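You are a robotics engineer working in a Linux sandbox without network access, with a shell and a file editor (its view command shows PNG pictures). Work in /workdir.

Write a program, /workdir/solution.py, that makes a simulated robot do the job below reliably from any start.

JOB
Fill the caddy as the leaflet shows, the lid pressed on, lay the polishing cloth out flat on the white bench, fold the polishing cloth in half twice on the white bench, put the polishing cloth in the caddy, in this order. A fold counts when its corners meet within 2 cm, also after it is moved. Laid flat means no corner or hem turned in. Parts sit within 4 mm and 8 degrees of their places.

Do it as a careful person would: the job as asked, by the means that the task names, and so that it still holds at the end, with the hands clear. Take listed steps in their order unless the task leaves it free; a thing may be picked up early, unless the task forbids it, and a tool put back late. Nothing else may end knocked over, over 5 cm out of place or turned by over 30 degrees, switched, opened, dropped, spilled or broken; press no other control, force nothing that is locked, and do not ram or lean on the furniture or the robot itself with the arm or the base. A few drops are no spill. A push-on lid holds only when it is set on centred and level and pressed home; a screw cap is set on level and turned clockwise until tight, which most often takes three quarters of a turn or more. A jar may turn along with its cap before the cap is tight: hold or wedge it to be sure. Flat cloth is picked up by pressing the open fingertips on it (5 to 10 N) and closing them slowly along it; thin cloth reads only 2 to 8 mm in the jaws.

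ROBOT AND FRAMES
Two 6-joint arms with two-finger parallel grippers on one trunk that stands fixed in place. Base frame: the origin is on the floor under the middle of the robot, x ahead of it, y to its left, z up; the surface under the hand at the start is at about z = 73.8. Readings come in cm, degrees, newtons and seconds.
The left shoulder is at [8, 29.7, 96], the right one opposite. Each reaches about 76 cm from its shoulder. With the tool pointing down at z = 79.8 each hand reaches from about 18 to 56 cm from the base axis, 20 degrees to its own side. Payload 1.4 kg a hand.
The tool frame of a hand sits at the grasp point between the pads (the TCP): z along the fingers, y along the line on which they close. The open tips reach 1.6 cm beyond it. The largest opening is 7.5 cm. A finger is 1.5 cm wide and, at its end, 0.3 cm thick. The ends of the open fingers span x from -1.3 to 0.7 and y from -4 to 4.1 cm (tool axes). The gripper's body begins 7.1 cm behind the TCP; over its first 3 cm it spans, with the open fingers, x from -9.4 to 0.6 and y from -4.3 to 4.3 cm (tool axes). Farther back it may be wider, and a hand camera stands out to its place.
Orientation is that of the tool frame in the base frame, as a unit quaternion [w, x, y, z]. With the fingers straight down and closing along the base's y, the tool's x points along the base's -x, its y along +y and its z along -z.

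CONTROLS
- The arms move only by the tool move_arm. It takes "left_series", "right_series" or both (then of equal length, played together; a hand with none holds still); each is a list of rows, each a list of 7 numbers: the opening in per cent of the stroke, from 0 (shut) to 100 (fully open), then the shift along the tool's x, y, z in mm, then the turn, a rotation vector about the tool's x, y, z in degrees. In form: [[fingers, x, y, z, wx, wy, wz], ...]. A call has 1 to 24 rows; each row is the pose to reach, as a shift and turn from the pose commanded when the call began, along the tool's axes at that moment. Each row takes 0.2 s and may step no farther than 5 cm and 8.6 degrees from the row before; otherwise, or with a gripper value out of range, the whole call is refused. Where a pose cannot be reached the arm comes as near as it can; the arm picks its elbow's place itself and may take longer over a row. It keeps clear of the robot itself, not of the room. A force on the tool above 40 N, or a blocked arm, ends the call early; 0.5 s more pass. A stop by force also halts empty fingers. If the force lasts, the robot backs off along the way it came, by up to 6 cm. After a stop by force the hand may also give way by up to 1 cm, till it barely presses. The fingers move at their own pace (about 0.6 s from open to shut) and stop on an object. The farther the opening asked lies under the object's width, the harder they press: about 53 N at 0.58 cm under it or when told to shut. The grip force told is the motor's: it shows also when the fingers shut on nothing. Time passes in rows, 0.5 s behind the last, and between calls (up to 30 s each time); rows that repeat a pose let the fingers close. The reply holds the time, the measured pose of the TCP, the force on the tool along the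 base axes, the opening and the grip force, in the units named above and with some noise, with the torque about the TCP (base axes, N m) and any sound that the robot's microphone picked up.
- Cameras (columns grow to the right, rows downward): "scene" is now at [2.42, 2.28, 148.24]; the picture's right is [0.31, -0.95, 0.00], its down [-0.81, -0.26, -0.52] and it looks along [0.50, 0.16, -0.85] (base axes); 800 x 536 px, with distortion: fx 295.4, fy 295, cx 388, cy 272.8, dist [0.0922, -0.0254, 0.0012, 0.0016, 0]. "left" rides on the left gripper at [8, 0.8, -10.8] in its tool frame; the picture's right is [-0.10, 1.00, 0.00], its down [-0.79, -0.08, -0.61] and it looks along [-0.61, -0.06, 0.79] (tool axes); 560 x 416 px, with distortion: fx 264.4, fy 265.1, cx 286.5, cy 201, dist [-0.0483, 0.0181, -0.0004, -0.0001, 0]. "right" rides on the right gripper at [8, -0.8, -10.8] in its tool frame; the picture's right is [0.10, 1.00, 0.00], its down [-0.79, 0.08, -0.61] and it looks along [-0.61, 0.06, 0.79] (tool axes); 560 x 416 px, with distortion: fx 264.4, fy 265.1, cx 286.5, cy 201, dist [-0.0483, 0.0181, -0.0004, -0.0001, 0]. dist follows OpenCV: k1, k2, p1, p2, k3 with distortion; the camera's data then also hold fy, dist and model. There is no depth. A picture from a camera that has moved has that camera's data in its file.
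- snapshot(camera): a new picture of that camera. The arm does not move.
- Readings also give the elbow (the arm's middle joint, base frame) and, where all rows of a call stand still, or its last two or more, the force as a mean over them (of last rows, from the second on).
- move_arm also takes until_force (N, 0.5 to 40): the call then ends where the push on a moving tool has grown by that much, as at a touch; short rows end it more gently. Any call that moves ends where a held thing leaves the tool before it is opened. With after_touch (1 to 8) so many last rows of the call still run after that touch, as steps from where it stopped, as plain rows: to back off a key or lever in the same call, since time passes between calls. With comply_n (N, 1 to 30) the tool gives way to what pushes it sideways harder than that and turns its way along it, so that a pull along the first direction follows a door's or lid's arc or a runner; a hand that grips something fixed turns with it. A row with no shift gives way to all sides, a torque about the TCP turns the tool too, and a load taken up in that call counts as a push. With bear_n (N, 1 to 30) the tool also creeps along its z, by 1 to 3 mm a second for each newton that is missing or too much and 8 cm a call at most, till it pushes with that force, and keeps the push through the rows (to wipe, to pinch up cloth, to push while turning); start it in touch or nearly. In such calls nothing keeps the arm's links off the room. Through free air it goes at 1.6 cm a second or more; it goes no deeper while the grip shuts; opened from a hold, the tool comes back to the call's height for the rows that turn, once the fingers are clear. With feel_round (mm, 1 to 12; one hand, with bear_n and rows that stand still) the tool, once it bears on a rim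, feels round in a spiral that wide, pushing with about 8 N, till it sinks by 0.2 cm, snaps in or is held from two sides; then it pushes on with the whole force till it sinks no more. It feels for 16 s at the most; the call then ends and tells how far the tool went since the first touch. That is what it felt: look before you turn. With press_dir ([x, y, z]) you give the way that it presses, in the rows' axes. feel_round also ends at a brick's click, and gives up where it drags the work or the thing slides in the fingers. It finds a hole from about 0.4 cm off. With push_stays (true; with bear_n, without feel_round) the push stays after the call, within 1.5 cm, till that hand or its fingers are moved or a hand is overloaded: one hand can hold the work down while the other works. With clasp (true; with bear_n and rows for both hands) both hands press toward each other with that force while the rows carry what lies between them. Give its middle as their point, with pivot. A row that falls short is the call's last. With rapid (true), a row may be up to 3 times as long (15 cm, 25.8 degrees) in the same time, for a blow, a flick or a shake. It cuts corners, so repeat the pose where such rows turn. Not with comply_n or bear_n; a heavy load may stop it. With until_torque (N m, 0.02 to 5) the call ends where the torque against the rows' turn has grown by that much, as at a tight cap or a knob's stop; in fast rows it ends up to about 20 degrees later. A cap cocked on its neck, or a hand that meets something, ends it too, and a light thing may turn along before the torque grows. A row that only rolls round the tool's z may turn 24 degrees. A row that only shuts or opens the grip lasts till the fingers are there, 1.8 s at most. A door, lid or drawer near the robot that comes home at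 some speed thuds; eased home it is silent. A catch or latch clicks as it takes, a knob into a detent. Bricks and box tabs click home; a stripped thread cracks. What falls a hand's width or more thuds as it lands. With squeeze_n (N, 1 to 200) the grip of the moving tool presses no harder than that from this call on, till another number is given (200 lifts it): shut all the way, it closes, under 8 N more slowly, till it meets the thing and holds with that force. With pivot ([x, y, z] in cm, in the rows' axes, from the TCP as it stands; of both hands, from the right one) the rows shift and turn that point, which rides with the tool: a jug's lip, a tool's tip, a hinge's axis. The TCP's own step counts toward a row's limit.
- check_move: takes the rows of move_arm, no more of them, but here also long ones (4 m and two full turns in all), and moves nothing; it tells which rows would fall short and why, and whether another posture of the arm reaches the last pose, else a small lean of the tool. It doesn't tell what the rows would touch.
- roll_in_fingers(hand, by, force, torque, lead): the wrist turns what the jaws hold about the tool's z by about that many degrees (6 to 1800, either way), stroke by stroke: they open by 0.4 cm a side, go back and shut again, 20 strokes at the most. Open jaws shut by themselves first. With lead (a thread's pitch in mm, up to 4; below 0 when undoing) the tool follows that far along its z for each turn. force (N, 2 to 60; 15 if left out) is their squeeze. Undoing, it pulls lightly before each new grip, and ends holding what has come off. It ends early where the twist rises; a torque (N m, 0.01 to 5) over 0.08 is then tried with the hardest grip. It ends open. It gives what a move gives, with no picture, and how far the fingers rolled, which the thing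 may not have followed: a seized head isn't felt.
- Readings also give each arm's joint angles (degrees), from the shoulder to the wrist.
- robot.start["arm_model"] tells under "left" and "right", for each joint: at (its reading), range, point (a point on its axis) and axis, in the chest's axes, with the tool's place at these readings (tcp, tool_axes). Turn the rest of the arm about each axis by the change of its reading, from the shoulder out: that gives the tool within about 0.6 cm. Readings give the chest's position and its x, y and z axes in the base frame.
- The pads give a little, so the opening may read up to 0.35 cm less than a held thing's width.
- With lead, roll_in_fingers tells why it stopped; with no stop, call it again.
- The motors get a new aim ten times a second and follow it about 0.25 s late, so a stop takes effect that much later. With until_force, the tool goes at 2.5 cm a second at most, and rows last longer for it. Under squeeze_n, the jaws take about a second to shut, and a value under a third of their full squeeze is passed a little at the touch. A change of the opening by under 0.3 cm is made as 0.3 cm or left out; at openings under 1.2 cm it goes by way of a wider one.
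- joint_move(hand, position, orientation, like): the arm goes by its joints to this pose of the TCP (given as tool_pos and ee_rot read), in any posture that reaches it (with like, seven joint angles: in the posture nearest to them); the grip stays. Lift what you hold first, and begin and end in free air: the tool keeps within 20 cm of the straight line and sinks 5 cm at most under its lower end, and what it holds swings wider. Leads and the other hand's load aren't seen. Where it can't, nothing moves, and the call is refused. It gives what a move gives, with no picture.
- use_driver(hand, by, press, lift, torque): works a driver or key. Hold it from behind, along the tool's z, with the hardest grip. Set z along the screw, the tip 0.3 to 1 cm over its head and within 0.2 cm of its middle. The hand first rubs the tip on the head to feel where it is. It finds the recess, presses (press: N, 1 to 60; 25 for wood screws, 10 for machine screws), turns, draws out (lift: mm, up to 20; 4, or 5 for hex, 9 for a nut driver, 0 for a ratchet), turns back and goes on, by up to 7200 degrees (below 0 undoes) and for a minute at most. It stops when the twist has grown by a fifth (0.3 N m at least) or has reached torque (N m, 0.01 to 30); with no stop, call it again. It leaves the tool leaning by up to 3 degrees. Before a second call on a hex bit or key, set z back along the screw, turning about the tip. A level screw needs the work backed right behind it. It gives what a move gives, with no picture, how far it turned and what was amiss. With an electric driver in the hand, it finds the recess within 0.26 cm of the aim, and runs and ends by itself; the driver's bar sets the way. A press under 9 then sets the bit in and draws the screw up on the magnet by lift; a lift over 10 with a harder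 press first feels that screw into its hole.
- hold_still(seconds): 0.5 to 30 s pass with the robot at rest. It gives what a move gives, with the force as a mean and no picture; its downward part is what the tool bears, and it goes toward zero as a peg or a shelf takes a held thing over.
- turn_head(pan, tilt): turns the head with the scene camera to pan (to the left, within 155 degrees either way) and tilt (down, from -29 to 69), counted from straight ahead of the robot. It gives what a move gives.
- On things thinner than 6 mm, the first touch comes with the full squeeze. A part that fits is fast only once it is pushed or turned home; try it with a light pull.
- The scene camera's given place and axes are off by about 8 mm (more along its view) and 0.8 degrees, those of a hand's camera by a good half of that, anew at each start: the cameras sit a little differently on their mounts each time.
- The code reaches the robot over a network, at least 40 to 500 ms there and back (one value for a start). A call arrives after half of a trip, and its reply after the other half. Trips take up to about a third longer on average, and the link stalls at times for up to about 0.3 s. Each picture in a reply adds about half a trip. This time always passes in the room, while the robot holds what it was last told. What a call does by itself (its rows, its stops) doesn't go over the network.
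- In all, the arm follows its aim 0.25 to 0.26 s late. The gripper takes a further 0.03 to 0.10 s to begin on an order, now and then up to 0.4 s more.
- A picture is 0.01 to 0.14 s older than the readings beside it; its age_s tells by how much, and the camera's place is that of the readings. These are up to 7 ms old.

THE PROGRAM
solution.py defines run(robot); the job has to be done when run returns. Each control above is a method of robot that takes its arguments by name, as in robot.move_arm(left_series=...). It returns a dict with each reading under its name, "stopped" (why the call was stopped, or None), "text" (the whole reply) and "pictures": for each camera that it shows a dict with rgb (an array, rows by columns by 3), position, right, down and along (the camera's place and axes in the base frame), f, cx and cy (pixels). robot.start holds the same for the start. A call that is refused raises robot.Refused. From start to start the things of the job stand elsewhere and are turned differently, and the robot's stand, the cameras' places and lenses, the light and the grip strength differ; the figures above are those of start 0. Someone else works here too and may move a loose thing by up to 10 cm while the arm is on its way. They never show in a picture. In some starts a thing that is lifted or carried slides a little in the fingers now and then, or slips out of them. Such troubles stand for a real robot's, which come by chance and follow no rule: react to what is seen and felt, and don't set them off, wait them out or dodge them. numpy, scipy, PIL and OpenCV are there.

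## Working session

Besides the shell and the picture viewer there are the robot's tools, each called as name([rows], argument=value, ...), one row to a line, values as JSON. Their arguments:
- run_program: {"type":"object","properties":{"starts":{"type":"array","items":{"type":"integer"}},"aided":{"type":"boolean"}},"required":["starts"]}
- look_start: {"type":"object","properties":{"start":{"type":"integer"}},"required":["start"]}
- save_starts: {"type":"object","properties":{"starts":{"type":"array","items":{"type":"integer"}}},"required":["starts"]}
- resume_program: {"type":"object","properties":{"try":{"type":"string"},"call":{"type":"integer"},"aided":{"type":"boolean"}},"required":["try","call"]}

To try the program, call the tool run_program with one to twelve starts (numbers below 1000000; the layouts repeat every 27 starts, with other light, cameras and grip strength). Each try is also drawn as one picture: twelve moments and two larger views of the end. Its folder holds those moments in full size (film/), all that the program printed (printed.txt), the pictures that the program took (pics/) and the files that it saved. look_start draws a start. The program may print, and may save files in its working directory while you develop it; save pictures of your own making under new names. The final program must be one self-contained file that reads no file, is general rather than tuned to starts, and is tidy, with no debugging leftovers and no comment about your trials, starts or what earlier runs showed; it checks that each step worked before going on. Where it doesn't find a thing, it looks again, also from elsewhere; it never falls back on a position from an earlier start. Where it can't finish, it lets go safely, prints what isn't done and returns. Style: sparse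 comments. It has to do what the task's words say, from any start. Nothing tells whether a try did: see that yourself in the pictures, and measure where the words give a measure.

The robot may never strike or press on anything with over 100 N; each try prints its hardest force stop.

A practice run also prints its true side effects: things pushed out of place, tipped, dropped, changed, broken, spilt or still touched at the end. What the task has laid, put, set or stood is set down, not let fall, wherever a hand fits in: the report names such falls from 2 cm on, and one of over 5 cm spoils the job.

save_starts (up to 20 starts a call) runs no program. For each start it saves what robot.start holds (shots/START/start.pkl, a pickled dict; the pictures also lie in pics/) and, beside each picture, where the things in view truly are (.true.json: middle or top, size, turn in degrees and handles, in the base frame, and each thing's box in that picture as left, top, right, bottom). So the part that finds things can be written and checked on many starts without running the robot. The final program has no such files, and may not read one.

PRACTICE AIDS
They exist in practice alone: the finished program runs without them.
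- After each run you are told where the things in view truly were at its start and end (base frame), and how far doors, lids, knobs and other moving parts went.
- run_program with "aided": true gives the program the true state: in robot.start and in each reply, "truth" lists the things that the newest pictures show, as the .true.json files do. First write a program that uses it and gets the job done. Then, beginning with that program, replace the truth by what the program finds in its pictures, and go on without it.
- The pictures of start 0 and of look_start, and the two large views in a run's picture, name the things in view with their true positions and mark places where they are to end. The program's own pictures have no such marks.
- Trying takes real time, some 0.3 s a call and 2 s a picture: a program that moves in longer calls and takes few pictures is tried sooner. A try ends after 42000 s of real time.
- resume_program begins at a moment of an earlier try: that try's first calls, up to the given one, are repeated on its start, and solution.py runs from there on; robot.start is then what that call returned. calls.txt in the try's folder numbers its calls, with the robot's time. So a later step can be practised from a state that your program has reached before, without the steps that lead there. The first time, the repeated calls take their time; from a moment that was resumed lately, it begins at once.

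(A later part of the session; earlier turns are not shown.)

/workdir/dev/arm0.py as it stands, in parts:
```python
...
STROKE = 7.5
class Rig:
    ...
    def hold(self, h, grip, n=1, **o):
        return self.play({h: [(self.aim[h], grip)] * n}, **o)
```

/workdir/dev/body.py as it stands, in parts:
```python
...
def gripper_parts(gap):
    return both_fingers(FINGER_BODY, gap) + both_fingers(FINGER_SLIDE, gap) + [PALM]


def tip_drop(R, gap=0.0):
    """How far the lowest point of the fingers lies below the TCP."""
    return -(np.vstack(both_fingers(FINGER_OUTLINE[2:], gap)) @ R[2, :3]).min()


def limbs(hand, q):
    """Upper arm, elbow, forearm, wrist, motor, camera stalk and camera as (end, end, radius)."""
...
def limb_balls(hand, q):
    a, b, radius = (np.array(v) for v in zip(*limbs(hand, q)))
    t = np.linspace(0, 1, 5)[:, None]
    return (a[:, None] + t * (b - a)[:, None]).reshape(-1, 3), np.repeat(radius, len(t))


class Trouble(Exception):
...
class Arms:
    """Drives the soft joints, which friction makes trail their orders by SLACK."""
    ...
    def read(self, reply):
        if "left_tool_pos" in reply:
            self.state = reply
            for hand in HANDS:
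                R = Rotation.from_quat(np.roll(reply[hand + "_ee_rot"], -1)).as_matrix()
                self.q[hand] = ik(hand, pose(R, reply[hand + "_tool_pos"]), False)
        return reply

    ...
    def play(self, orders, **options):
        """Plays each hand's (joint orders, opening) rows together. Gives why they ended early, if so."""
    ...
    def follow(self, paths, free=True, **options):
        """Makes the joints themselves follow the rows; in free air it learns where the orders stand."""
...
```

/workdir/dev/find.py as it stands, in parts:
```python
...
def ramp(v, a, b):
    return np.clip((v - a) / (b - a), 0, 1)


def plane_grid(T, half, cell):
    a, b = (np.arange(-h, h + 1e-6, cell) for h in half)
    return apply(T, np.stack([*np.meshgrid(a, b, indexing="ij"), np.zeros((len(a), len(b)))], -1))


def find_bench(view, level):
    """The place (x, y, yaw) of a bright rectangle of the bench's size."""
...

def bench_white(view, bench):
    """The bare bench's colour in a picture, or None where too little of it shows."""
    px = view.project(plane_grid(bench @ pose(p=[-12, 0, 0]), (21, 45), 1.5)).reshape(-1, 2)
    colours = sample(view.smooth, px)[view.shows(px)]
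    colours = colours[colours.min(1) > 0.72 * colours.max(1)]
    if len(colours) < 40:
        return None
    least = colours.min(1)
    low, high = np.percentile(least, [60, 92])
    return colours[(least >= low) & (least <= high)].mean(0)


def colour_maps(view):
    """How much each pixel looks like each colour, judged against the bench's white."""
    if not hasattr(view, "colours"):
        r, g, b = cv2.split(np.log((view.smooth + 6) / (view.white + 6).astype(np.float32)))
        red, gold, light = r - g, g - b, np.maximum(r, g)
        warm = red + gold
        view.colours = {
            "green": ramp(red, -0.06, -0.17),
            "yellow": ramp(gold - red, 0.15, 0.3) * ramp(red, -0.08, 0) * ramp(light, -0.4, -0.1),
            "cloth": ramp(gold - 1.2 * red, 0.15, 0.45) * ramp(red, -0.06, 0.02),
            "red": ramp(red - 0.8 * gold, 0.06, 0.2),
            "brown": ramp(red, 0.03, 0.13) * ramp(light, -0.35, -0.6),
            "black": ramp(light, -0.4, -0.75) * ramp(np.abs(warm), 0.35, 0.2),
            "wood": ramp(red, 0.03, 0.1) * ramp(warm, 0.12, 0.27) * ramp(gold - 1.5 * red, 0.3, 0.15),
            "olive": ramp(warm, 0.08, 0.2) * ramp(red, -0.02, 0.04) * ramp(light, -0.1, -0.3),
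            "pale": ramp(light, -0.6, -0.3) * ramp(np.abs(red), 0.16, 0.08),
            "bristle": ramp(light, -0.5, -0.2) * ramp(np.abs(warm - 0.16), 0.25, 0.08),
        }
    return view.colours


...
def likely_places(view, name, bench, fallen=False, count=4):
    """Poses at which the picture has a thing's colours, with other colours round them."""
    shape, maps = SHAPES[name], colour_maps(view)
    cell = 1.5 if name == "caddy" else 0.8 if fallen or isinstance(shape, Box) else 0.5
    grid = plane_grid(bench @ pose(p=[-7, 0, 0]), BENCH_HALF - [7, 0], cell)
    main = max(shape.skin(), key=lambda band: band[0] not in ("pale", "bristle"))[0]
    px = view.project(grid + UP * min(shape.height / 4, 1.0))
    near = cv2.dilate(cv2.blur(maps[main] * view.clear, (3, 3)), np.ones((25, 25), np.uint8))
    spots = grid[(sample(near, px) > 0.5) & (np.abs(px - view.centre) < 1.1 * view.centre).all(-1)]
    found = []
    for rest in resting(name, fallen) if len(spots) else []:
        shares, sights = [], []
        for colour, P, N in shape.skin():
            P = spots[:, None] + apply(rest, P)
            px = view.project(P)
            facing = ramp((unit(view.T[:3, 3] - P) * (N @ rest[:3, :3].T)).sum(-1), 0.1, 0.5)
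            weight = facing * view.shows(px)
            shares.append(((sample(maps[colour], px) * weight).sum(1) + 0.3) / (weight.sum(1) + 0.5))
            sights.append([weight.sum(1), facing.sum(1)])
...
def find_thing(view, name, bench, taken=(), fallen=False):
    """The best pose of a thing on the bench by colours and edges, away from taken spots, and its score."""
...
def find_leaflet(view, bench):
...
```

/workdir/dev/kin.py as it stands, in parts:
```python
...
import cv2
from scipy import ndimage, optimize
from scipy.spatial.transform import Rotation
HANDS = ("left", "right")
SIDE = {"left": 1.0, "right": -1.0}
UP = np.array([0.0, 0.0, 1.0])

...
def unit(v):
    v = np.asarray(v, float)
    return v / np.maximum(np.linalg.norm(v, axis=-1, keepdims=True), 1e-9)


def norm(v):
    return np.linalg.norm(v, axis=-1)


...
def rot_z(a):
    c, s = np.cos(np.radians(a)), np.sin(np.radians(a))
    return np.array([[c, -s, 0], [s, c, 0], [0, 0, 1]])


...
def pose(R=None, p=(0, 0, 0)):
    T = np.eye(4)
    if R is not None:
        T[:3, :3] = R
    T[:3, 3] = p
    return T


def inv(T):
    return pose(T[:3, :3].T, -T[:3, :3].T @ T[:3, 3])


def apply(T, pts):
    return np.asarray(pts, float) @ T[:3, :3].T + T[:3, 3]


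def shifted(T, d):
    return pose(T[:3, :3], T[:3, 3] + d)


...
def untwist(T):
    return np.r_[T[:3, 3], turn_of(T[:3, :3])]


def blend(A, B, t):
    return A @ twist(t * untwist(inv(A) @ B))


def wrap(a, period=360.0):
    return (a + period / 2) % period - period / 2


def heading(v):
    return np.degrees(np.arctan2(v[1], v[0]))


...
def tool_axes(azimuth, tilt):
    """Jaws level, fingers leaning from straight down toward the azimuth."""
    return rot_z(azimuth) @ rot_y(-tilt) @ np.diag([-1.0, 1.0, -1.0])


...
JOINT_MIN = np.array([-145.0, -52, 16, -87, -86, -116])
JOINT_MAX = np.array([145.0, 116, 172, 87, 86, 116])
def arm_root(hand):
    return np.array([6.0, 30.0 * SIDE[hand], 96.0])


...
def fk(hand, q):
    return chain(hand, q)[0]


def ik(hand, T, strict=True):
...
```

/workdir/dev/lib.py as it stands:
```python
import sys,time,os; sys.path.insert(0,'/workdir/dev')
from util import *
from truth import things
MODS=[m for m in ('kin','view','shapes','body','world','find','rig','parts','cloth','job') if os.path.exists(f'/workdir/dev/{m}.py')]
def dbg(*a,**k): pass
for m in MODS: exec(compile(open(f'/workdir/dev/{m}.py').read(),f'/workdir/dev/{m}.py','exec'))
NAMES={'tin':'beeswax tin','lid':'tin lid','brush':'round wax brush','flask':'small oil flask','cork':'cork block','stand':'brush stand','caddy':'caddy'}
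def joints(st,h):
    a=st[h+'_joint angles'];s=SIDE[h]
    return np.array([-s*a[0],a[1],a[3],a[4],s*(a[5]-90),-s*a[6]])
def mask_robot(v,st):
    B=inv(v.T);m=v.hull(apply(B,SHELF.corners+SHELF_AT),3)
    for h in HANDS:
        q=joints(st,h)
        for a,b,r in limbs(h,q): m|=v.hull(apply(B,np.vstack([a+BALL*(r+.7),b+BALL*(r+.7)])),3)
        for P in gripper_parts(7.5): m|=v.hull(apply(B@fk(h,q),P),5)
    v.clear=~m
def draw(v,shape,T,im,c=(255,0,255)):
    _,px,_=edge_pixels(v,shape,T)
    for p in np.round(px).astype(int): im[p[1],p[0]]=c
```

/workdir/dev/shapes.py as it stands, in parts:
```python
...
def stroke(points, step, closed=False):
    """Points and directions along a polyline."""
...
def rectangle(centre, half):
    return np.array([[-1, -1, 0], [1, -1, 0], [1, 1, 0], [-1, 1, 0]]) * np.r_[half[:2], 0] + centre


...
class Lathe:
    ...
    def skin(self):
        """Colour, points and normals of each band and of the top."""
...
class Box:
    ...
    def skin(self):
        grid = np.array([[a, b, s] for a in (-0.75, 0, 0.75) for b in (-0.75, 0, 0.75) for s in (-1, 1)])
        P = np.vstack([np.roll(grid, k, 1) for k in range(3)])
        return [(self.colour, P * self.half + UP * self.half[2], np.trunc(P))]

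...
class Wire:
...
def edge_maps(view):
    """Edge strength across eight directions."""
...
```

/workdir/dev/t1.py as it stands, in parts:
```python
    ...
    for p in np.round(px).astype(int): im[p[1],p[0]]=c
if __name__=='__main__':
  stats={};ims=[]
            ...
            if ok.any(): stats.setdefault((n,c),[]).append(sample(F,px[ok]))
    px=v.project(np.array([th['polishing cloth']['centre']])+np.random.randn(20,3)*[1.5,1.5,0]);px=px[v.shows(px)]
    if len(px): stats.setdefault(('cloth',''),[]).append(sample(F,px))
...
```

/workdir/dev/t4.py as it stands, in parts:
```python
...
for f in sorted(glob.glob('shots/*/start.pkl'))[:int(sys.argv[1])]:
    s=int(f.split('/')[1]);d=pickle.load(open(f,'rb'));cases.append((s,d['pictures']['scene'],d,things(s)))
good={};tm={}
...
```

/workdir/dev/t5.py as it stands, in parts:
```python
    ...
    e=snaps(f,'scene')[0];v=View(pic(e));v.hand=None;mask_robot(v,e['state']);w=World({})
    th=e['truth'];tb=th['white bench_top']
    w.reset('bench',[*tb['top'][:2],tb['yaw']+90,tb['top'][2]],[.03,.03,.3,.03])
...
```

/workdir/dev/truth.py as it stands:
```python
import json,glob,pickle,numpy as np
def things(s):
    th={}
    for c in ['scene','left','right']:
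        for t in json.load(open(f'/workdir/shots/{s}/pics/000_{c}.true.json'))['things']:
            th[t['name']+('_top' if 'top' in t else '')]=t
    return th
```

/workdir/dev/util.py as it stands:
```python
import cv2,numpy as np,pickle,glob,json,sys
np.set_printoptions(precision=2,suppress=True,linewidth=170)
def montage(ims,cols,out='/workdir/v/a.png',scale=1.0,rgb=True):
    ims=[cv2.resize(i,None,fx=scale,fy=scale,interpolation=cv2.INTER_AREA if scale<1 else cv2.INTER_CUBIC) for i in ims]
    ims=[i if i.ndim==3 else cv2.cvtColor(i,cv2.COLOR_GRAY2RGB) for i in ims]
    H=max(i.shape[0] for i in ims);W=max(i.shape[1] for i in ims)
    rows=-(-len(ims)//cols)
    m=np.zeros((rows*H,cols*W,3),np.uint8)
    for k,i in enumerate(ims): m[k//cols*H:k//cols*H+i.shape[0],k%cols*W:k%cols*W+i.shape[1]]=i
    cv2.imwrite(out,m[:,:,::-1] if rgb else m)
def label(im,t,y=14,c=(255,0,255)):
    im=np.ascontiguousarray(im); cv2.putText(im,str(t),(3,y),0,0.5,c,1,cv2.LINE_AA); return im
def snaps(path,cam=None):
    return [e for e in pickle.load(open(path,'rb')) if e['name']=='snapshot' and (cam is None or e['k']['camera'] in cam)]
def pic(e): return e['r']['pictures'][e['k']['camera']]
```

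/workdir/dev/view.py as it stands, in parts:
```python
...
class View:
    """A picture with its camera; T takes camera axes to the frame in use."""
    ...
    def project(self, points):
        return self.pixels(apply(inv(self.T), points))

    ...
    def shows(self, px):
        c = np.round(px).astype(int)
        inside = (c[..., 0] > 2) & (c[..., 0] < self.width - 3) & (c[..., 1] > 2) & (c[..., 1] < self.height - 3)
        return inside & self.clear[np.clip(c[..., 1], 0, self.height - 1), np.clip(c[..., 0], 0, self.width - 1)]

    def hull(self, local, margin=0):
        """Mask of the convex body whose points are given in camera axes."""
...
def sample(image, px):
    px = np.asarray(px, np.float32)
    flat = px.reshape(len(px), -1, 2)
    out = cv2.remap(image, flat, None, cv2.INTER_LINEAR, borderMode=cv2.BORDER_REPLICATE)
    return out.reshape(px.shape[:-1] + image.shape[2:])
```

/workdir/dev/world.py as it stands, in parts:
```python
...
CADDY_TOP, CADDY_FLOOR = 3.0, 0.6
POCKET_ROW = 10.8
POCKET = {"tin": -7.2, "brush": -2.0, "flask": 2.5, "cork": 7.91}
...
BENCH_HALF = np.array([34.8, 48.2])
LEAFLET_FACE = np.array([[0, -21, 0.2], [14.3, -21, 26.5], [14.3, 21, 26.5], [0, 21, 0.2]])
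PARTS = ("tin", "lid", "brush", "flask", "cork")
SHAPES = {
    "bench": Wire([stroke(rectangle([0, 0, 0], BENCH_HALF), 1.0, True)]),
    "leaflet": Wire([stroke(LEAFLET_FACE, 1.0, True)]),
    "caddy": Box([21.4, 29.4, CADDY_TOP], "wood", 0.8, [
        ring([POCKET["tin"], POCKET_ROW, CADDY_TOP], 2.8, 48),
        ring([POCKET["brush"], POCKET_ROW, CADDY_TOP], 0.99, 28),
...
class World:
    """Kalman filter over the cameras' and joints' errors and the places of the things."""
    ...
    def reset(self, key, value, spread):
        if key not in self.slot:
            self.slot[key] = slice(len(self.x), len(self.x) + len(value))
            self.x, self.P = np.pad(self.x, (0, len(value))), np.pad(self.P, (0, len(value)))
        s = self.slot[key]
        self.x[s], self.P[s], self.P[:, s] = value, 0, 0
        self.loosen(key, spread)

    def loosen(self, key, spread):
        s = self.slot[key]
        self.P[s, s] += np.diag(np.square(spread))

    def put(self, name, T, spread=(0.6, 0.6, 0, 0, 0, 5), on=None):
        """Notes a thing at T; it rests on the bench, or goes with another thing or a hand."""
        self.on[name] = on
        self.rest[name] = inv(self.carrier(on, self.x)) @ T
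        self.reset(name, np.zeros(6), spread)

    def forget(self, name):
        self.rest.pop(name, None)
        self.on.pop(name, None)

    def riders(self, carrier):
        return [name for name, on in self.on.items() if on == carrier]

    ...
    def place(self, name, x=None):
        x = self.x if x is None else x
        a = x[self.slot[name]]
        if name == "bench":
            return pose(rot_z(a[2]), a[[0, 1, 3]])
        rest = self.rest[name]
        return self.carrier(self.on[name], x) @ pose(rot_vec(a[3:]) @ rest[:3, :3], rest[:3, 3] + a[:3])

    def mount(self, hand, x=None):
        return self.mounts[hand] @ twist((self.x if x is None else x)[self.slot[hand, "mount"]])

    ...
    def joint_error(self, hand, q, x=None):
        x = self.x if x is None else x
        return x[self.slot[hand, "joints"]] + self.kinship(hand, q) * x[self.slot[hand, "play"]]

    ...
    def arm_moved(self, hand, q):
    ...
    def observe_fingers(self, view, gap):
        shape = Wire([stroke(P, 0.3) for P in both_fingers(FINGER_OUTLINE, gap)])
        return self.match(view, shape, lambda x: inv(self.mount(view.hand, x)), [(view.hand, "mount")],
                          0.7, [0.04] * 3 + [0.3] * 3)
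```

View /workdir/v/a.png

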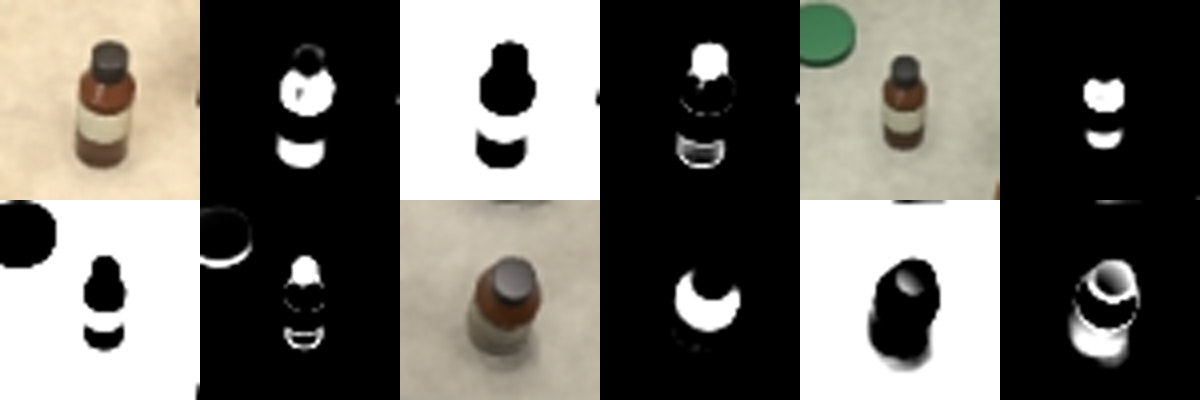

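```bash
cd /workdir && python - <<'E'
s=open('dev/find.py').read()
s=s.replace('"black": ramp(light, -0.4, -0.75) * ramp(np.abs(warm), 0.35, 0.2)','"black": ramp(light, -0.15, -0.55) * ramp(np.abs(warm), 0.35, 0.2)')
s=s.replace('"pale": ramp(light, -0.6, -0.3) *','"pale": ramp(light, -0.95, -0.45) *')
s=s.replace('''    px = view.project(grid + UP * min(shape.height / 4, 1.0))
    near = cv2.dilate(cv2.blur(maps[main] * view.clear, (3, 3)), np.ones((25, 25), np.uint8))
    spots = grid[(sample(near, px) > 0.5) & (np.abs(px - view.centre) < 1.1 * view.centre).all(-1)]
''','''    px = view.project(grid + UP * min(shape.height / 4, 1.0))
    apart = cv2.distanceTransform(np.uint8(cv2.blur(maps[main] * view.clear, (3, 3)) < 0.5), cv2.DIST_L2, 3)
    near = sample(apart, px) < max(shape.radius, shape.height / 2) * view.focal[0] / norm(grid - view.T[:3, 3])
    spots = grid[near & (np.abs(px - view.centre) < 1.1 * view.centre).all(-1)]
''')
open('dev/find.py','w').write(s)
s=open('dev/world.py').read()
s=s.replace('''"bench": Wire([stroke(rectangle([0, 0, 0], BENCH_HALF), 1.0, True)]),''','''"bench": Wire([stroke(rectangle([0, 0, 0], BENCH_HALF), 1.0, True),
                   stroke(rectangle([0, 0, -3], BENCH_HALF)[[0, 3]], 2.0)]),''')
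open('dev/world.py','w').write(s)
E
cat > dev/rig.py <<'E'


# ---------------------------------------------------------------- looking and moving

class Rig(Arms):
    """The arms and cameras in the room; poses here are true ones, as far as the pictures tell."""

    def __init__(self, robot):
        super().__init__(robot)
        views = {hand: View(robot.snapshot(camera=hand)["pictures"][hand]) for hand in HANDS}
        self.world = World({hand: inv(fk(hand, self.q[hand])) @ views[hand].told for hand in HANDS})
        self.world.q = self.q
        self.white = {}
        self.heap = np.zeros((0, 3))
        self.fingers_seen = {}
        for hand, view in views.items():
            view.hand, view.q = hand, self.q[hand]
            self.fingers_seen[hand] = self.gap(hand) > 7 and self.world.observe_fingers(view, self.gap(hand)) > 0.7

    @property
    def bench(self):
        return self.world.place("bench")

    def tool(self, hand):
        return self.world.tool(hand, self.q[hand])

    def solve(self, hand, T, strict=True):
        q = ik(hand, T, strict)
        if q is None:
            return None
        q = q - self.world.joint_error(hand, q)
        if strict and ((q < JOINT_MIN) | (q > JOINT_MAX)).any():
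            return None
        return np.clip(q, JOINT_MIN, JOINT_MAX)

    def look(self, hand=None):
        camera = hand or "scene"
        view = View(self.robot.snapshot(camera=camera)["pictures"][camera])
        view.hand = hand
        if hand:
            view.q = self.q[hand]
            self.world.arm_moved(hand, view.q)
            if not self.fingers_seen[hand] and self.gap(hand) > 4 and not self.world.riders(hand):
                self.fingers_seen[hand] = self.world.observe_fingers(view, self.gap(hand)) > 0.7
        view.T = self.world.camera(view)
        back = inv(view.T)
        hidden = view.hull(apply(back, SHELF.corners + SHELF_AT), 3) & (hand is None)
        for other in HANDS:
            for points in gripper_parts(self.gap(other)):
                hidden |= view.hull(apply(back @ self.tool(other), points), 4)
            q = self.q[other] + self.world.joint_error(other, self.q[other])
            for a, b, radius in limbs(other, q) if other != hand else []:
                hidden |= view.hull(apply(back, np.vstack([a + BALL * (radius + 0.7), b + BALL * (radius + 0.7)])), 3)
        view.clear = ~hidden
        if "bench" in self.world.slot:
            self.balance(view)
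        dbg("look", self, view)
        return view

    def balance(self, view):
        white, weight = bench_white(view, self.bench, ~self.cover(view, "bench"))
        total, sum_ = self.white.get(view.hand, (1e-3, 1e-3 * np.percentile(view.smooth, 70, axis=(0, 1))))
        self.white[view.hand] = total, sum_ = total + weight, sum_ + weight * white
        view.white = sum_ / total

    def cover(self, view, name):
        """The pixels in which other things stand before this one."""
        def far(thing):
            return norm(self.world.place(thing)[:2, 3] - view.T[:2, 3])

        mask = np.zeros_like(view.clear)
        for other, on in self.world.on.items():
            if other in (name, "leaflet", self.world.on.get(name)) or self.world.on.get(name) in HANDS:
                continue
            if name in ("bench", "caddy") or on in HANDS or far(other) < far(name) - 1:
                mask |= view.hull(apply(inv(view.T) @ self.world.place(other), SHAPES[other].corners), 2)
        return mask

    def observe(self, view, name, need=0.5, commit=True):
        clear = view.clear
        edge_maps(view)
        view.clear = clear & ~self.cover(view, name)
        support = self.world.observe(view, name, need, commit)
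        dbg("observe", self, view, name, support)
        view.clear = clear
        return support

    def in_sight(self, view, name):
        px = view.project(apply(self.world.place(name), np.vstack([P for _, P, _ in SHAPES[name].skin()])))
        return (view.shows(px) * (sample(np.float32(self.cover(view, name)), px) < 0.5)).mean()

    def distance(self, points, skip=()):
        """From points to the walls and to whatever stands on the bench."""
        local = apply(inv(self.bench), points)
        room = np.minimum(BENCH_HALF[0] - local[..., 0], BENCH_HALF[1] - local[..., 1]) - 1.5
        beside = local[..., 1] + BENCH_HALF[1]
        room = np.minimum(room, np.maximum(beside + 1, local[..., 2] - 4))
        room = np.minimum(room, np.maximum(beside + 12, local[..., 2] - 19))
        for name in self.world.on:
            if name in skip or self.world.on[name] in HANDS:
                continue
            local = apply(inv(self.world.place(name)), points)
            if name == "leaflet":
                top = LEAFLET_FACE[2]
                before = local @ unit([-top[2], 0, top[0]])
                room = np.minimum(room, np.max([before, np.abs(local[..., 1]) - top[1], local[..., 2] - top[2]], 0) - 1)
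            else:
                near = (local[..., 2] ** 2 < 400) & (norm(local[..., :2]) < SHAPES[name].radius + 8)
                room[near] = np.minimum(room[near], SHAPES[name].distance(local[near]))
        if len(self.heap) and "cloth" not in skip:
            room = np.minimum(room, spatial.cKDTree(self.heap).query(points, distance_upper_bound=11)[0] - 2.5)
        return np.minimum(room, 8)

    def room(self, hand, qs, gap, load=None, skip=(), partner=None):
        """The least free space round the arm and its load, for each set of joint readings."""
        qs = [q + self.world.joint_error(hand, q) for q in qs]
        local = np.vstack(gripper_parts(gap))
        grounded = local[:, 2] > -2
        if load is not None:
            local, grounded = np.vstack([local, load]), np.r_[grounded, np.ones(len(load), bool)]
        balls = [limb_balls(hand, q) for q in qs]
        points = np.array([np.vstack([b, apply(fk(hand, q), local)]) for q, (b, _) in zip(qs, balls)])
        radii = np.r_[balls[0][1], np.zeros(len(local))]
        over = points[..., 2] - self.world.level + np.r_[0 * balls[0][1], grounded]
        room = (np.minimum(self.distance(points, skip), over) - radii).min(1)
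        outer, size = points[:, 15:], radii[15:]
        own = np.minimum(SHELF.distance(outer - SHELF_AT), norm(outer - arm_root(hand) + UP * 2) - 6) - size - 1.5
        room = np.minimum(room, own.min(1))
        room = np.minimum(room, (norm(points[..., :2] - [-2, 0]) - radii).min(1) - 6)
        other = OTHER[hand]
        if other not in skip:
            for k, q in enumerate([self.q[other]] * len(qs) if partner is None else partner):
                centres, sizes = limb_balls(other, q)
                jaws = apply(fk(other, q), np.vstack(gripper_parts(self.gap(other)))[::3])
                apart = spatial.distance.cdist(points[k], np.vstack([centres, jaws])) - np.r_[sizes, np.ones(len(jaws))]
                room[k] = min(room[k], (apart.min(1) - radii).min() - 1)
        return room

    def load(self, hand):
        for name in self.world.riders(hand):
            return apply(inv(self.tool(hand)) @ self.world.place(name), SHAPES[name].corners)
        return None

    def line(self, hand, goal, step=2.0, start=None, ease=True):
        """Joint readings along a straight way."""
        start = self.tool(hand) if start is None else start
        d = untwist(inv(start) @ goal)
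        length = max(norm(d[:3]) / step, norm(d[3:]) / (2.2 * step), 0.01)
        t = np.linspace(0, 1, int(np.ceil(length)) + 1)[1:]
        if ease:
            t = np.r_[t[:-1], 1 - 0.25 * t[0], 1]
        return [self.solve(hand, blend(start, goal, k), False) for k in t]

    def go(self, hand, qs, grip=None, **options):
        grip = self.grip[hand] if grip is None else grip
        return self.follow({hand: [(q, grip) for q in qs]}, **options)

    def glide(self, hand, goal, step=1.5, grip=None, **options):
        return self.go(hand, self.line(hand, goal, step), grip, **options)

    def jaws(self, hand, grip, rows=2, **options):
        return self.play({hand: [(self.order[hand], grip)] * rows}, **options)

    def route(self, hand, goal, gap, load=None, skip=()):
        """A way by the joints to the goal, as low as it can be with room to spare."""
        ends = [self.q[hand], goal]
        poses = [self.world.tool(hand, q) for q in ends]
        tight = self.room(hand, ends, gap, load, skip)
        best = (-np.inf, None)
        for height, draw_in in ((0, 0), (8, 0), (12, 0), (16, 0), (20, 0), (25, 0), (25, 0.3), (34, 0.3)):
            sides = []
            for q, T in zip(ends, poses):
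                up = shifted(T, UP * max(0, self.world.level + height - T[2, 3]))
                sides.append([q] + self.line(hand, up, 1.5, T, False))
            a, b = sides[0][-1], sides[1][-1]
            t = np.linspace(0, 1, int(np.abs(b - a).max() / 2) + 2)[1:-1, None]
            middle = a + t * (b - a) + np.sin(np.pi * t) * draw_in * np.array([0, -110, 60, 0, 0, 0])
            way = np.clip(np.vstack([sides[0], middle, sides[1][::-1]]), JOINT_MIN, JOINT_MAX)
            tips = np.array([fk(hand, q)[:3, 3] for q in way])
            allowed = np.min([tight[k] + 0.15 * norm(tips - tips[-k]) - 0.3 for k in (0, 1)], 0)
            spare = (self.room(hand, way, gap, load, skip) - np.minimum(allowed, 1.8)).min()
            if spare > best[0]:
                best = (spare, way)
            if spare > 0:
                break
        dbg("route", self, hand, height, best[0], tight)
        if best[0] < -1.6:
            raise Trouble(f"the {hand} arm has no free way")
        return thinned(hand, best[1])

    def travel(self, hand, goal, grip=None, load=None, skip=()):
        """Takes a hand to a pose, or to joint readings, round whatever is in its way."""
        goal = goal if goal.ndim == 1 else self.solve(hand, goal, False)
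        load = self.load(hand) if load is None else load
        for _ in range(4):
            why = self.go(hand, self.route(hand, goal, max(self.gap(hand), grip or 0), load, skip), grip)
            if not why or not why.startswith("short"):
                return why
            # Held off by the robot's own body: lifting the wrist frees the camera.
            self.go(hand, [np.clip(self.q[hand] - [0, 0, 0, 24, 0, 0], JOINT_MIN - 2, JOINT_MAX)])
        return why

    def hides(self, hand, q, watch):
        """The share of the watched points that the arm hides from the head."""
        eye = np.array([2.0, 0.0, 148.0])
        centres, radii = limb_balls(hand, q)
        centres = np.vstack([centres, apply(fk(hand, q), [[-3, 0, -6], [0, 0, -1]])]) - eye
        aside = norm(np.cross(unit(watch - eye)[:, None], centres)) - np.r_[radii, 7, 5]
        return (aside.min(1) < 2.5).mean()

    def park(self, hands=HANDS, watch=None):
        """Draws arms back to where they hide least of the bench, or of the watched points."""
        if watch is None:
            watch = plane_grid(self.bench @ pose(p=[-13, 0, 0]), (20, 45), 5).reshape(-1, 3)
        for hand in hands:
            qs = [np.array([heading(self.bench[:3, 0]) + SIDE[hand] * turn, *bend, 0, 0])
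                  for turn in (-25, -10, 5, 25, 50) for bend in ((-48, 100, 80), (-45, 130, 50), (15, 85, 55))]
            qs = [q for q in qs if abs(q[0]) < JOINT_MAX[0]]
            room = self.room(hand, qs, STROKE, skip=[OTHER[hand]])
            cost = [20 * self.hides(hand, q, watch) + max(0, 5 - free) + 0.004 * np.abs(q - self.q[hand]).max()
                    + 0.5 * (q[1] > 0) for q, free in zip(qs, room)]
            goal = qs[np.argmin(cost)]
            if np.abs(goal - self.q[hand]).max() > 5:
                self.travel(hand, goal)


def thinned(hand, way):
    """As few of the joint readings as make rows of a good length, with a soft end."""
    kept, last = [], fk(hand, way[0])
    for q, following in zip(way[1:], way[2:]):
        d = untwist(inv(last) @ fk(hand, following))
        if norm(d[:3]) > 3.8 or norm(d[3:]) > 7.5:
            kept.append(q)
            last = fk(hand, q)
    before = kept[-1] if kept else way[0]
    return kept + [0.25 * before + 0.75 * way[-1], way[-1]]
E
python - <<'E'
s=open('/workdir/dev/kin.py').read()
s=s.replace("from scipy import ndimage, optimize","from scipy import ndimage, optimize, spatial")
s=s.replace('UP = np.array','OTHER = {"left": "right", "right": "left"}\nUP = np.array',1)
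open('/workdir/dev/kin.py','w').write(s)
s=open('/workdir/dev/find.py').read()
a=s.index("def bench_white");b=s.index("def colour_maps")
s=s[:a]+'''def bench_white(view, bench, bare):
    """The bare bench's colour in a picture, and how much of it shows."""
    px = view.project(plane_grid(bench @ pose(p=[-12, 0, 0]), (21, 45), 1.5)).reshape(-1, 2)
    colours = sample(view.smooth, px)[view.shows(px) & (sample(np.float32(bare), px) > 0.9)]
    colours = colours[colours.min(1) > 0.62 * colours.max(1)]
    if len(colours) < 40:
        return np.zeros(3), 0.0
    least = colours.min(1)
    low, high = np.percentile(least, [55, 90])
    return colours[(least >= low) & (least <= high)].mean(0), (len(colours) / 1000) ** 2


'''+s[b:]
open('/workdir/dev/find.py','w').write(s)
E
cat > dev/parts.py <<'E'


# ---------------------------------------------------------------- filling the caddy

PAD = np.array([0.0, 0.0, 0.9])
TIPS_AT = {"tin": 2.85, "lid": 0.22, "brush": 8.3, "flask": 3.5, "cork": 2.95}
LID_SEAT = 3.5
TILTS = (-24, -12, 0, 12, 24, 34, 42, 49)
SURE = {"caddy": 0.7, "tin": 0.55, "lid": 0.62, "brush": 0.52, "flask": 0.52, "cork": 0.68, "stand": 0.68}


class Slip(Trouble):
    pass


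class Grasp:
    """The tool's pose in a part's axes, and the part's width there."""

    def __init__(self, name, azimuth, tilt):
        shape, R = SHAPES[name], tool_axes(azimuth, tilt)
        self.azimuth, self.tilt = azimuth, tilt
        self.T = pose(R, np.r_[-(R @ PAD)[:2], TIPS_AT[name] + tip_drop(R)])
        self.width = 2 * (np.abs(R[:2, 1]) @ shape.half[:2] if isinstance(shape, Box) else shape.radius)
        self.opening = min(self.width + 2.0, STROKE)


class Packer(Rig):
    def find_room(self):
        """Draws the arms in, then finds the bench and the leaflet."""
        pan, tilt = self.state["head pan, tilt"]
        for _ in range(4):
            tucked = {hand: np.array([pan + 5 * SIDE[hand], -48, 100, 80, 0, 0]) for hand in HANDS}
            ways = {}
            for hand in HANDS:
                T = self.tool(hand)
                rise = self.line(hand, shifted(T, UP * max(0, 96 - T[2, 3])), 3, ease=False)
                ways[hand] = [(q, self.grip[hand]) for q in thinned(hand, rise + list(np.linspace(rise[-1], tucked[hand], 60)))]
            if not self.follow(ways):
                break
            self.follow({hand: [(self.q[hand] - [0, 0, 0, 24, 0, 0], self.grip[hand])] for hand in HANDS})
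        for turn in (0, -12, 12, 0):
            if turn or "bench" in self.world.slot:
                self.read(self.robot.turn_head(pan=pan + turn, tilt=tilt))
            view = self.look()
            level = 74.0
            self.world.reset("bench", find_bench(view, level) + [level], [1.5, 1.5, 1.5, 1.0])
            if self.observe(view, "bench", 0.6) >= 0.6:
                break
        else:
            raise Trouble("the bench wasn't found")
        self.balance(view)
        score, T = find_leaflet(view, self.bench)
        if score > 0.35:
            self.world.put("leaflet", T)
        self.survey()

    def track(self, view, name):
        """Finds a thing on the bench afresh; forgets it if its place shows empty."""
        world = self.world
        taken = [(other, world.place(other)) for other in world.riders(None)
                 if other == "caddy" != name or (name, other) == ("stand", "cork")]
        score, T = find_thing(view, name, self.bench, taken)
        if name in PARTS and name != "lid" and score < 0.74:
            lying = find_thing(view, name, self.bench, taken, True)
            score, T = lying if lying[0] > score + 0.08 else (score, T)
        dbg("track", self, view, name, score, T)
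        if score < SURE[name]:
            if name in world.on and self.in_sight(view, name) > 0.7:
                world.forget(name)
            return False
        upright = T[2, 2] > 0.9
        spin = 0.0 if upright and isinstance(SHAPES[name], Lathe) else 4.0
        same = name in world.on and world.on[name] is None
        if same:
            d = untwist(inv(world.place(name)) @ T)
            period = {"cork": 180, "stand": 90}.get(name, 360)
            same = norm(d[:3]) < 1.5 and abs(wrap(norm(d[3:]), period)) < 12
        if same:
            world.loosen(name, [0.12, 0.12, 0, 0, 0, spin / 6])
        else:
            world.put(name, T if spin else pose(p=T[:3, 3]), [1.0, 1.0, 0, 0, 0, spin])
        if self.observe(view, name) < 0.5 and same:
            world.put(name, T if spin else pose(p=T[:3, 3]), [1.0, 1.0, 0, 0, 0, spin])
            self.observe(view, name)
        return True

    def survey(self, wanted=("caddy",)):
        """Looks over the bench with the head; for what is missing, from other places too."""
        self.park()
        view = self.look()
        self.scan(view)
        self.heap = heap_points(view, self.bench, ~self.cover(view, "bench"))
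        for hand, aside in (("right", -22), ("left", 18), ("right", 0), ("left", 0), ("right", -36)):
            if all(name in self.world.on for name in wanted):
                return
            self.park([OTHER[hand]])
            if self.peer(hand, apply(self.bench, [-16, aside, 0])):
                self.scan(self.look(hand), [name for name in wanted if name not in self.world.on])
        for name in wanted:
            if name not in self.world.on:
                raise Trouble(f"the {name} wasn't found")

    def scan(self, view, names=("caddy",) + PARTS + ("stand",)):
        for name in names:
            if self.world.on.get(name) is None:
                self.track(view, name)

    def peer(self, hand, point, far=30.0):
        """Points a hand's camera at a spot."""
        qs, cost = [], []
        ahead = heading(point - arm_root(hand))
        for tilt in (-30, -15, 0, 15):
            for turn in (-50, -25, 0, 25, 50):
                R = tool_axes(ahead + turn, tilt)
                q = self.solve(hand, pose(R, point - R @ apply(self.world.mount(hand), [0, -0.25 * far, far])))
                if q is not None:
                    qs.append(q)
                    cost.append(abs(tilt + 15) + 0.4 * abs(turn))
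        cost = np.array(cost) + 1e3 * (self.room(hand, qs, STROKE) < 2) if qs else [1e3]
        return np.min(cost) < 1e3 and not self.travel(hand, qs[np.argmin(cost)], STROKE)

    # Planning

    def seat(self, name, turn=0.0):
        """Where a part belongs, turned about its axis."""
        if name == "lid":
            return self.world.place("tin") @ pose(rot_z(turn), UP * LID_SEAT)
        return self.world.place("caddy") @ pose(rot_z(turn), [POCKET[name], POCKET_ROW, CADDY_FLOOR])

    def holds(self, name, T, tilts, taking):
        """How good each (hand, tilt, azimuth) is for taking or leaving the part at T."""
        shape, found = SHAPES[name], {}
        for hand in HANDS:
            trials = {}
            for tilt in tilts:
                for azimuth in range(0, 360, 90 if isinstance(shape, Box) else 10):
                    grasp = Grasp(name, azimuth, tilt)
                    tool = T @ grasp.T
                    if abs(tool[2, 1]) > 0.1 or tool[2, 2] > -0.4:
                        continue
                    qs = [self.solve(hand, shifted(tool, UP * z)) for z in (-0.5, 4.0)]
                    if qs[0] is not None and qs[1] is not None:
                        gap = round(grasp.opening if taking else grasp.width + 0.7, 1)
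                        trials.setdefault(gap, []).append((tilt, azimuth, self.solve(hand, tool, False), qs[1]))
            for gap, entries in trials.items():
                low, high = (self.room(hand, [e[k] for e in entries], gap, skip=(name, OTHER[hand])) for k in (2, 3))
                for (tilt, azimuth, q, above), room in zip(entries, np.minimum(low, high)):
                    slack = np.min([np.minimum(v - JOINT_MIN, JOINT_MAX - v) for v in (q, above)])
                    if room > 0.25:
                        found[hand, tilt, azimuth] = (-3 * max(0, 1.5 - room) ** 2 - 0.03 * max(0, 10 - slack) ** 2
                                                      - (tilt / 45) ** 2 - (q[4] / 90) ** 2 - (q[5] / 130) ** 2)
        return found

    def transfer(self, name, takes, leaves):
        """The best way to take and leave with one grasp: (score, hand, grasp, turn at the end)."""
        period = 180 if isinstance(SHAPES[name], Box) else 1
        ends = {}
        for (hand, tilt, azimuth), score in leaves.items():
            key = (hand, tilt, azimuth % period)
            ends[key] = max(ends.get(key, (-np.inf, 0)), (score, azimuth))
        best = (-np.inf,)
        for (hand, tilt, azimuth), score in takes.items():
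            end, final = ends.get((hand, tilt, azimuth % period), (-np.inf, 0))
            if score + end > best[0]:
                best = (score + end, hand, Grasp(name, azimuth, tilt), final - azimuth)
        return best

    def free_spots(self, name, count):
        spots = plane_grid(self.bench @ pose(p=[-15, -4, 0]), (13, 28), 2.0).reshape(-1, 3)
        free = np.minimum(*(self.distance(spots + UP * z, [name]) for z in (1, 4)))
        reach = np.max([np.abs(norm(spots[:, :2] - arm_root(hand)[:2]) - 38) for hand in HANDS], 0)
        chosen = []
        for k in np.argsort(0.2 * reach - free):
            if free[k] > SHAPES[name].radius + 1.5 and all(norm(spots[k] - other) > 9 for other in chosen):
                chosen.append(spots[k])
        return chosen[:count]

    def plan(self, name):
        """The next move of a part: (hand, grasp, turn, bench pose or None for its seat)."""
        T = self.world.place(name)
        tilts = TILTS if T[2, 2] > 0.9 else (-62, -54, -46, 54, 60, 66)
        takes = self.holds(name, T, tilts, True)
        leaves = self.holds(name, self.seat(name), TILTS, False)
        best = self.transfer(name, takes, leaves) + (None,)
        if best[0] < -5:
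            for spot in self.free_spots(name, 7):
                for turn in range(0, 180, 30) if isinstance(SHAPES[name], Box) else [0]:
                    relay = pose(rot_z(turn), spot)
                    first = self.transfer(name, takes, self.holds(name, relay, tilts, False))
                    if first[0] - 2 > best[0]:
                        score = first[0] - 2 + max(self.transfer(name, self.holds(name, relay, TILTS, True), leaves)[0], -40)
                        best = max(best, (score, *first[1:], relay), key=lambda option: option[0])
        dbg("plan", self, name, best, len(takes), len(leaves))
        if not np.isfinite(best[0]) or not leaves:
            raise Trouble(f"no hand can bring the {name} to its place")
        return best[1:]

    # Handling

    def sight(self, hand, name):
        """Looks at a loose part from close by. False if it isn't where it was thought to be."""
        view = self.look(hand)
        before = self.world.place(name)
        self.world.loosen(name, [0.15, 0.15, 0, 0, 0, 1.0 * (isinstance(SHAPES[name], Box) or before[2, 2] < 0.9)])
        for other in self.world.riders(None):
            if other in ("leaflet", name) or self.in_sight(view, other) < 0.6:
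                continue
            if norm(self.world.place(other)[:3, 3] - before[:3, 3]) < 14 + SHAPES[other].radius:
                if self.observe(view, other) < 0.35:
                    self.track(view, other)
        if self.observe(view, name) < 0.5 and not self.track(view, name):
            return False
        d = untwist(inv(before) @ self.world.place(name))
        return norm(d[:3]) < 2.5 and norm(d[3:]) < 15

    def pick(self, hand, name, grasp):
        world = self.world

        def goal(over):
            T = world.place(name) @ grasp.T
            T = shifted(T, UP * max(0, world.level + 0.2 + tip_drop(T) - T[2, 3]))
            top = apply(world.place(name), SHAPES[name].corners)[:, 2].max()
            return T if over is None else shifted(T, UP * (top + over + tip_drop(T) - T[2, 3]))

        self.park([OTHER[hand]])
        if self.travel(hand, goal(3.5), grasp.opening) or not self.sight(hand, name):
            raise Slip(f"the {name} wasn't where it had been seen")
        for _ in range(3):
            if self.glide(hand, goal(1.0)) or not self.sight(hand, name):
                raise Slip(f"the {name} has moved")
            if norm((self.tool(hand) - goal(1.0))[:2, 3]) < 0.45:
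                break
        if self.room(hand, [self.solve(hand, goal(None), False)], grasp.opening, skip=[name])[0] < 0:
            raise Slip(f"something stands in the way of the {name}")
        why = self.glide(hand, goal(None), 0.8, free=False)
        for _ in range(2):
            if not why and norm((self.tool(hand) - goal(None))[:3, 3] * [1, 1, 2 if name == "lid" else 1]) > 0.25:
                why = self.glide(hand, goal(None), 0.5, free=False)
        dbg("at", self, hand, "grasp", goal(None))
        if not why:
            self.jaws(hand, 0.0, 3, squeeze_n=200)
        if why or abs(self.gap(hand) - grasp.width + 0.25) > 0.7:
            self.jaws(hand, grasp.opening)
            self.glide(hand, shifted(self.tool(hand), UP * 6))
            raise Slip(f"the {name} wasn't gripped")
        tool = self.tool(hand)
        T = world.place(name)
        middle = apply(inv(tool) @ T, UP * grasp.T[2, 3])
        boxy = isinstance(SHAPES[name], Box)
        world.put(name, shifted(T, -tool[:3, 1] * middle[1]), [0.25, 0.2, 0.15, 1.5, 1.5, 4.0 if boxy else 1.5], hand)
        self.glide(hand, shifted(tool, UP * 1.6), 0.8)
        self.see_held(self.look(hand), name)

    def see_held(self, view, name):
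        hand, world = view.hand, self.world
        if self.gap(hand) > 1.0:
            for doubt in ([0.04, 0.02, 0.04, 0.2, 0.5, 0.2], [0.5, 0.1, 0.5, 1.5, 8, 1.5]):
                world.loosen(name, doubt)
                if self.observe(view, name, 0.55) >= 0.55:
                    return
        raise Slip(f"the {name} has slipped")

    def see_seat(self, view, name):
        world = self.world
        for doubt in ([0.02, 0.02, 0, 0, 0, 0.1], [0.7, 0.7, 0, 0, 0, 3]):
            world.loosen("caddy", doubt)
            if self.observe(view, "caddy", 0.5) >= 0.5:
                if name == "lid":
                    self.observe(view, "tin", 0.6)
                return True
        return False

    def tool_for(self, hand, name, T):
        """The tool's pose that brings the held part to T; a round part keeps the jaws' own turn."""
        held = inv(self.tool(hand)) @ self.world.place(name)
        return T @ inv(held)

    def align(self, hand, name, turn, height):
        """Holds the part over its seat, by eye."""
        for attempt in range(7):
            why = self.glide(hand, self.tool_for(hand, name, shifted(self.seat(name, turn), UP * height)), 0.7)
            view = self.look(hand)
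            self.see_held(view, name)
            if why or not self.see_seat(view, name):
                return False
            miss = untwist(inv(shifted(self.seat(name, turn), UP * height)) @ self.world.place(name))
            dbg("align", self, name, miss)
            if norm(miss[:3]) > 2.5:
                return False
            if norm(miss[:2]) < 0.07 + 0.012 * attempt and abs(miss[2]) < 0.3 and norm(miss[3:]) < 1.5:
                break
        return True

    def bring(self, hand, name, turn, height):
        """Carries the part to just over its seat, also if the caddy has been moved meanwhile."""
        for _ in range(3):
            over = self.tool_for(hand, name, shifted(self.seat(name, turn), UP * (height + 1.8)))
            if self.solve(hand, over) is None:
                break
            self.travel(hand, over)
            view = self.look(hand)
            self.see_held(view, name)
            if self.see_seat(view, name) and self.align(hand, name, turn, height):
                return
            self.glide(hand, shifted(self.tool(hand), UP * 4))
            if not any(self.track(self.look(camera), "caddy") for camera in (None, hand)):
                break
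        raise Slip(f"the place for the {name} wasn't reached")

    def lower(self, hand, name, T):
        """Lowers the held part toward T. Gives how far above it has stayed."""
        self.glide(hand, self.tool_for(hand, name, T), 0.4, free=False)
        return self.world.place(name)[2, 3] - T[2, 3]

    def insert(self, hand, name, turn):
        depth = CADDY_TOP - CADDY_FLOOR
        for attempt in range(5):
            self.bring(hand, name, turn, depth + 0.45)
            self.lower(hand, name, shifted(self.seat(name, turn), UP * (depth - 0.7)))
            view = self.look(hand)
            self.see_held(view, name)
            self.see_seat(view, name)
            height = (inv(self.seat(name, turn)) @ self.world.place(name))[2, 3]
            dbg("align", self, name + " in", untwist(inv(self.seat(name, turn)) @ self.world.place(name)))
            if height < depth - 0.25:
                for push in (0.15, 0.6):
                    if self.lower(hand, name, shifted(self.seat(name, turn), -UP * push)) - push < 0.2:
                        break
                return self.release(hand, name, self.seat(name, turn), "caddy")
            self.glide(hand, shifted(self.tool(hand), UP * 1.0))
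        raise Slip(f"the {name} didn't go into its pocket")

    def cap(self, hand, turn):
        """Sets the lid on the tin and presses it home."""
        rim = SHAPES["tin"].height - LID_SEAT
        self.bring(hand, "lid", turn, rim + 0.45)
        self.lower(hand, "lid", self.seat("lid", turn))
        dbg("say", self, hand, "lid low")
        self.jaws(hand, 0.0, 8, bear_n=20, press_dir=(-fk(hand, self.order[hand])[2, :3]).tolist())
        dbg("say", self, hand, "lid pressed")
        self.release(hand, "lid", self.seat("lid", turn), "caddy")
        self.press_lid(hand)

    def press_lid(self, hand):
        R = self.tool(hand)[:3, :3]
        tips = FINGER_OUTLINE[2:] * [1, 0, 1] @ R.T
        self.jaws(hand, 0.0)
        top = apply(self.seat("lid"), UP * SHAPES["lid"].height)
        over = pose(R, top - tips[np.argmin(tips[:, 2])])
        self.glide(hand, shifted(over, UP * 1.3))
        self.glide(hand, shifted(over, UP * 0.3), 0.5, free=False)
        self.jaws(hand, 0.0, 12, bear_n=28, press_dir=(-fk(hand, self.order[hand])[2, :3]).tolist())
        dbg("say", self, hand, "lid pressed again")
        dbg("at", self, hand, "press", over)
        self.glide(hand, shifted(over, UP * 3.5))
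        self.jaws(hand, STROKE)

    def release(self, hand, name, T, on=None):
        boxy = isinstance(SHAPES[name], Box)
        self.jaws(hand, min(self.gap(hand) + 1.0, STROKE), 3)
        self.world.put(name, T, [0.1, 0.1, 0.05, 0.5, 0.5, 2.0 * boxy] if on else [0.4, 0.4, 0, 0, 0, 3.0 * boxy], on)
        tool = self.tool(hand)
        top = apply(T, SHAPES[name].corners)[:, 2].max()
        self.glide(hand, shifted(tool, UP * (top + 2.5 + tip_drop(tool) - tool[2, 3])), 1.0)

    def set_down(self, hand, name, T):
        self.travel(hand, self.tool_for(hand, name, shifted(T, UP * 2.0)))
        self.see_held(self.look(hand), name)
        self.lower(hand, name, shifted(T, UP * 0.7))
        for push in np.arange(0.1, 1.6, 0.35):
            if self.lower(hand, name, shifted(T, -UP * push)) > 0.3:
                break
        self.release(hand, name, T)

    def seated(self, hand, name):
        """Whether the part is seen to sit in its place."""
        view = self.look(hand)
        self.see_seat(view, None)
        self.world.loosen(name, [0.1, 0.1, 0.25, 2, 2, 0])
        support = self.observe(view, name)
        miss = inv(self.seat(name)) @ self.world.place(name)
        dbg("align", self, name + " seated", untwist(miss))
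        return support > 0.45 and norm(miss[:3, 3]) < 0.4 and miss[2, 2] > np.cos(np.radians(8))

    def unload(self, hand):
        """After a mishap: puts down what the hand may still hold."""
        for name in self.world.riders(hand):
            if self.gap(hand) > 1.0:
                tool, here = self.tool(hand), self.world.place(name)
                drop = here[2, 3] - apply(here, SHAPES[name].corners)[:, 2].min()
                spots = sorted(self.free_spots(name, 12), key=lambda spot: norm(spot - here[:3, 3]))
                for spot in spots:
                    turn = rot_z(heading(spot - arm_root(hand)) - heading(tool[:3, 3] - arm_root(hand)))
                    T = pose(turn @ here[:3, :3], spot + UP * drop)
                    q = self.solve(hand, self.tool_for(hand, name, T))
                    if q is not None and self.room(hand, [q], self.gap(hand) + 1)[0] > 0.3:
                        self.travel(hand, self.tool_for(hand, name, shifted(T, UP * 3)))
                        for push in np.arange(-2.0, 1.6, 0.5):
                            if self.lower(hand, name, shifted(T, -UP * push)) > 0.4:
                                break
                        break
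                self.release(hand, name, self.world.place(name))
            self.world.forget(name)

    def fit(self, name):
        """Brings one part to its place and sees that it sits there."""
        for _ in range(9):
            if name not in self.world.on:
                self.survey(("caddy", name))
            hand, grasp, turn, relay = self.plan(name)
            try:
                self.pick(hand, name, grasp)
                if relay is not None:
                    self.set_down(hand, name, relay @ pose(rot_z(turn)))
                    continue
                if name == "lid":
                    self.cap(hand, turn)
                else:
                    self.insert(hand, name, turn)
                if self.seated(hand, name):
                    return
                self.world.forget(name)
            except Slip as slip:
                dbg("slip", self, slip)
                self.unload(hand)
                self.survey(("caddy", name))
        raise Trouble(f"the {name} isn't in its place")
E
cat >> dev/find.py <<'E'


def cloth_mask(view, bare=True):
    """The largest yellow patch."""
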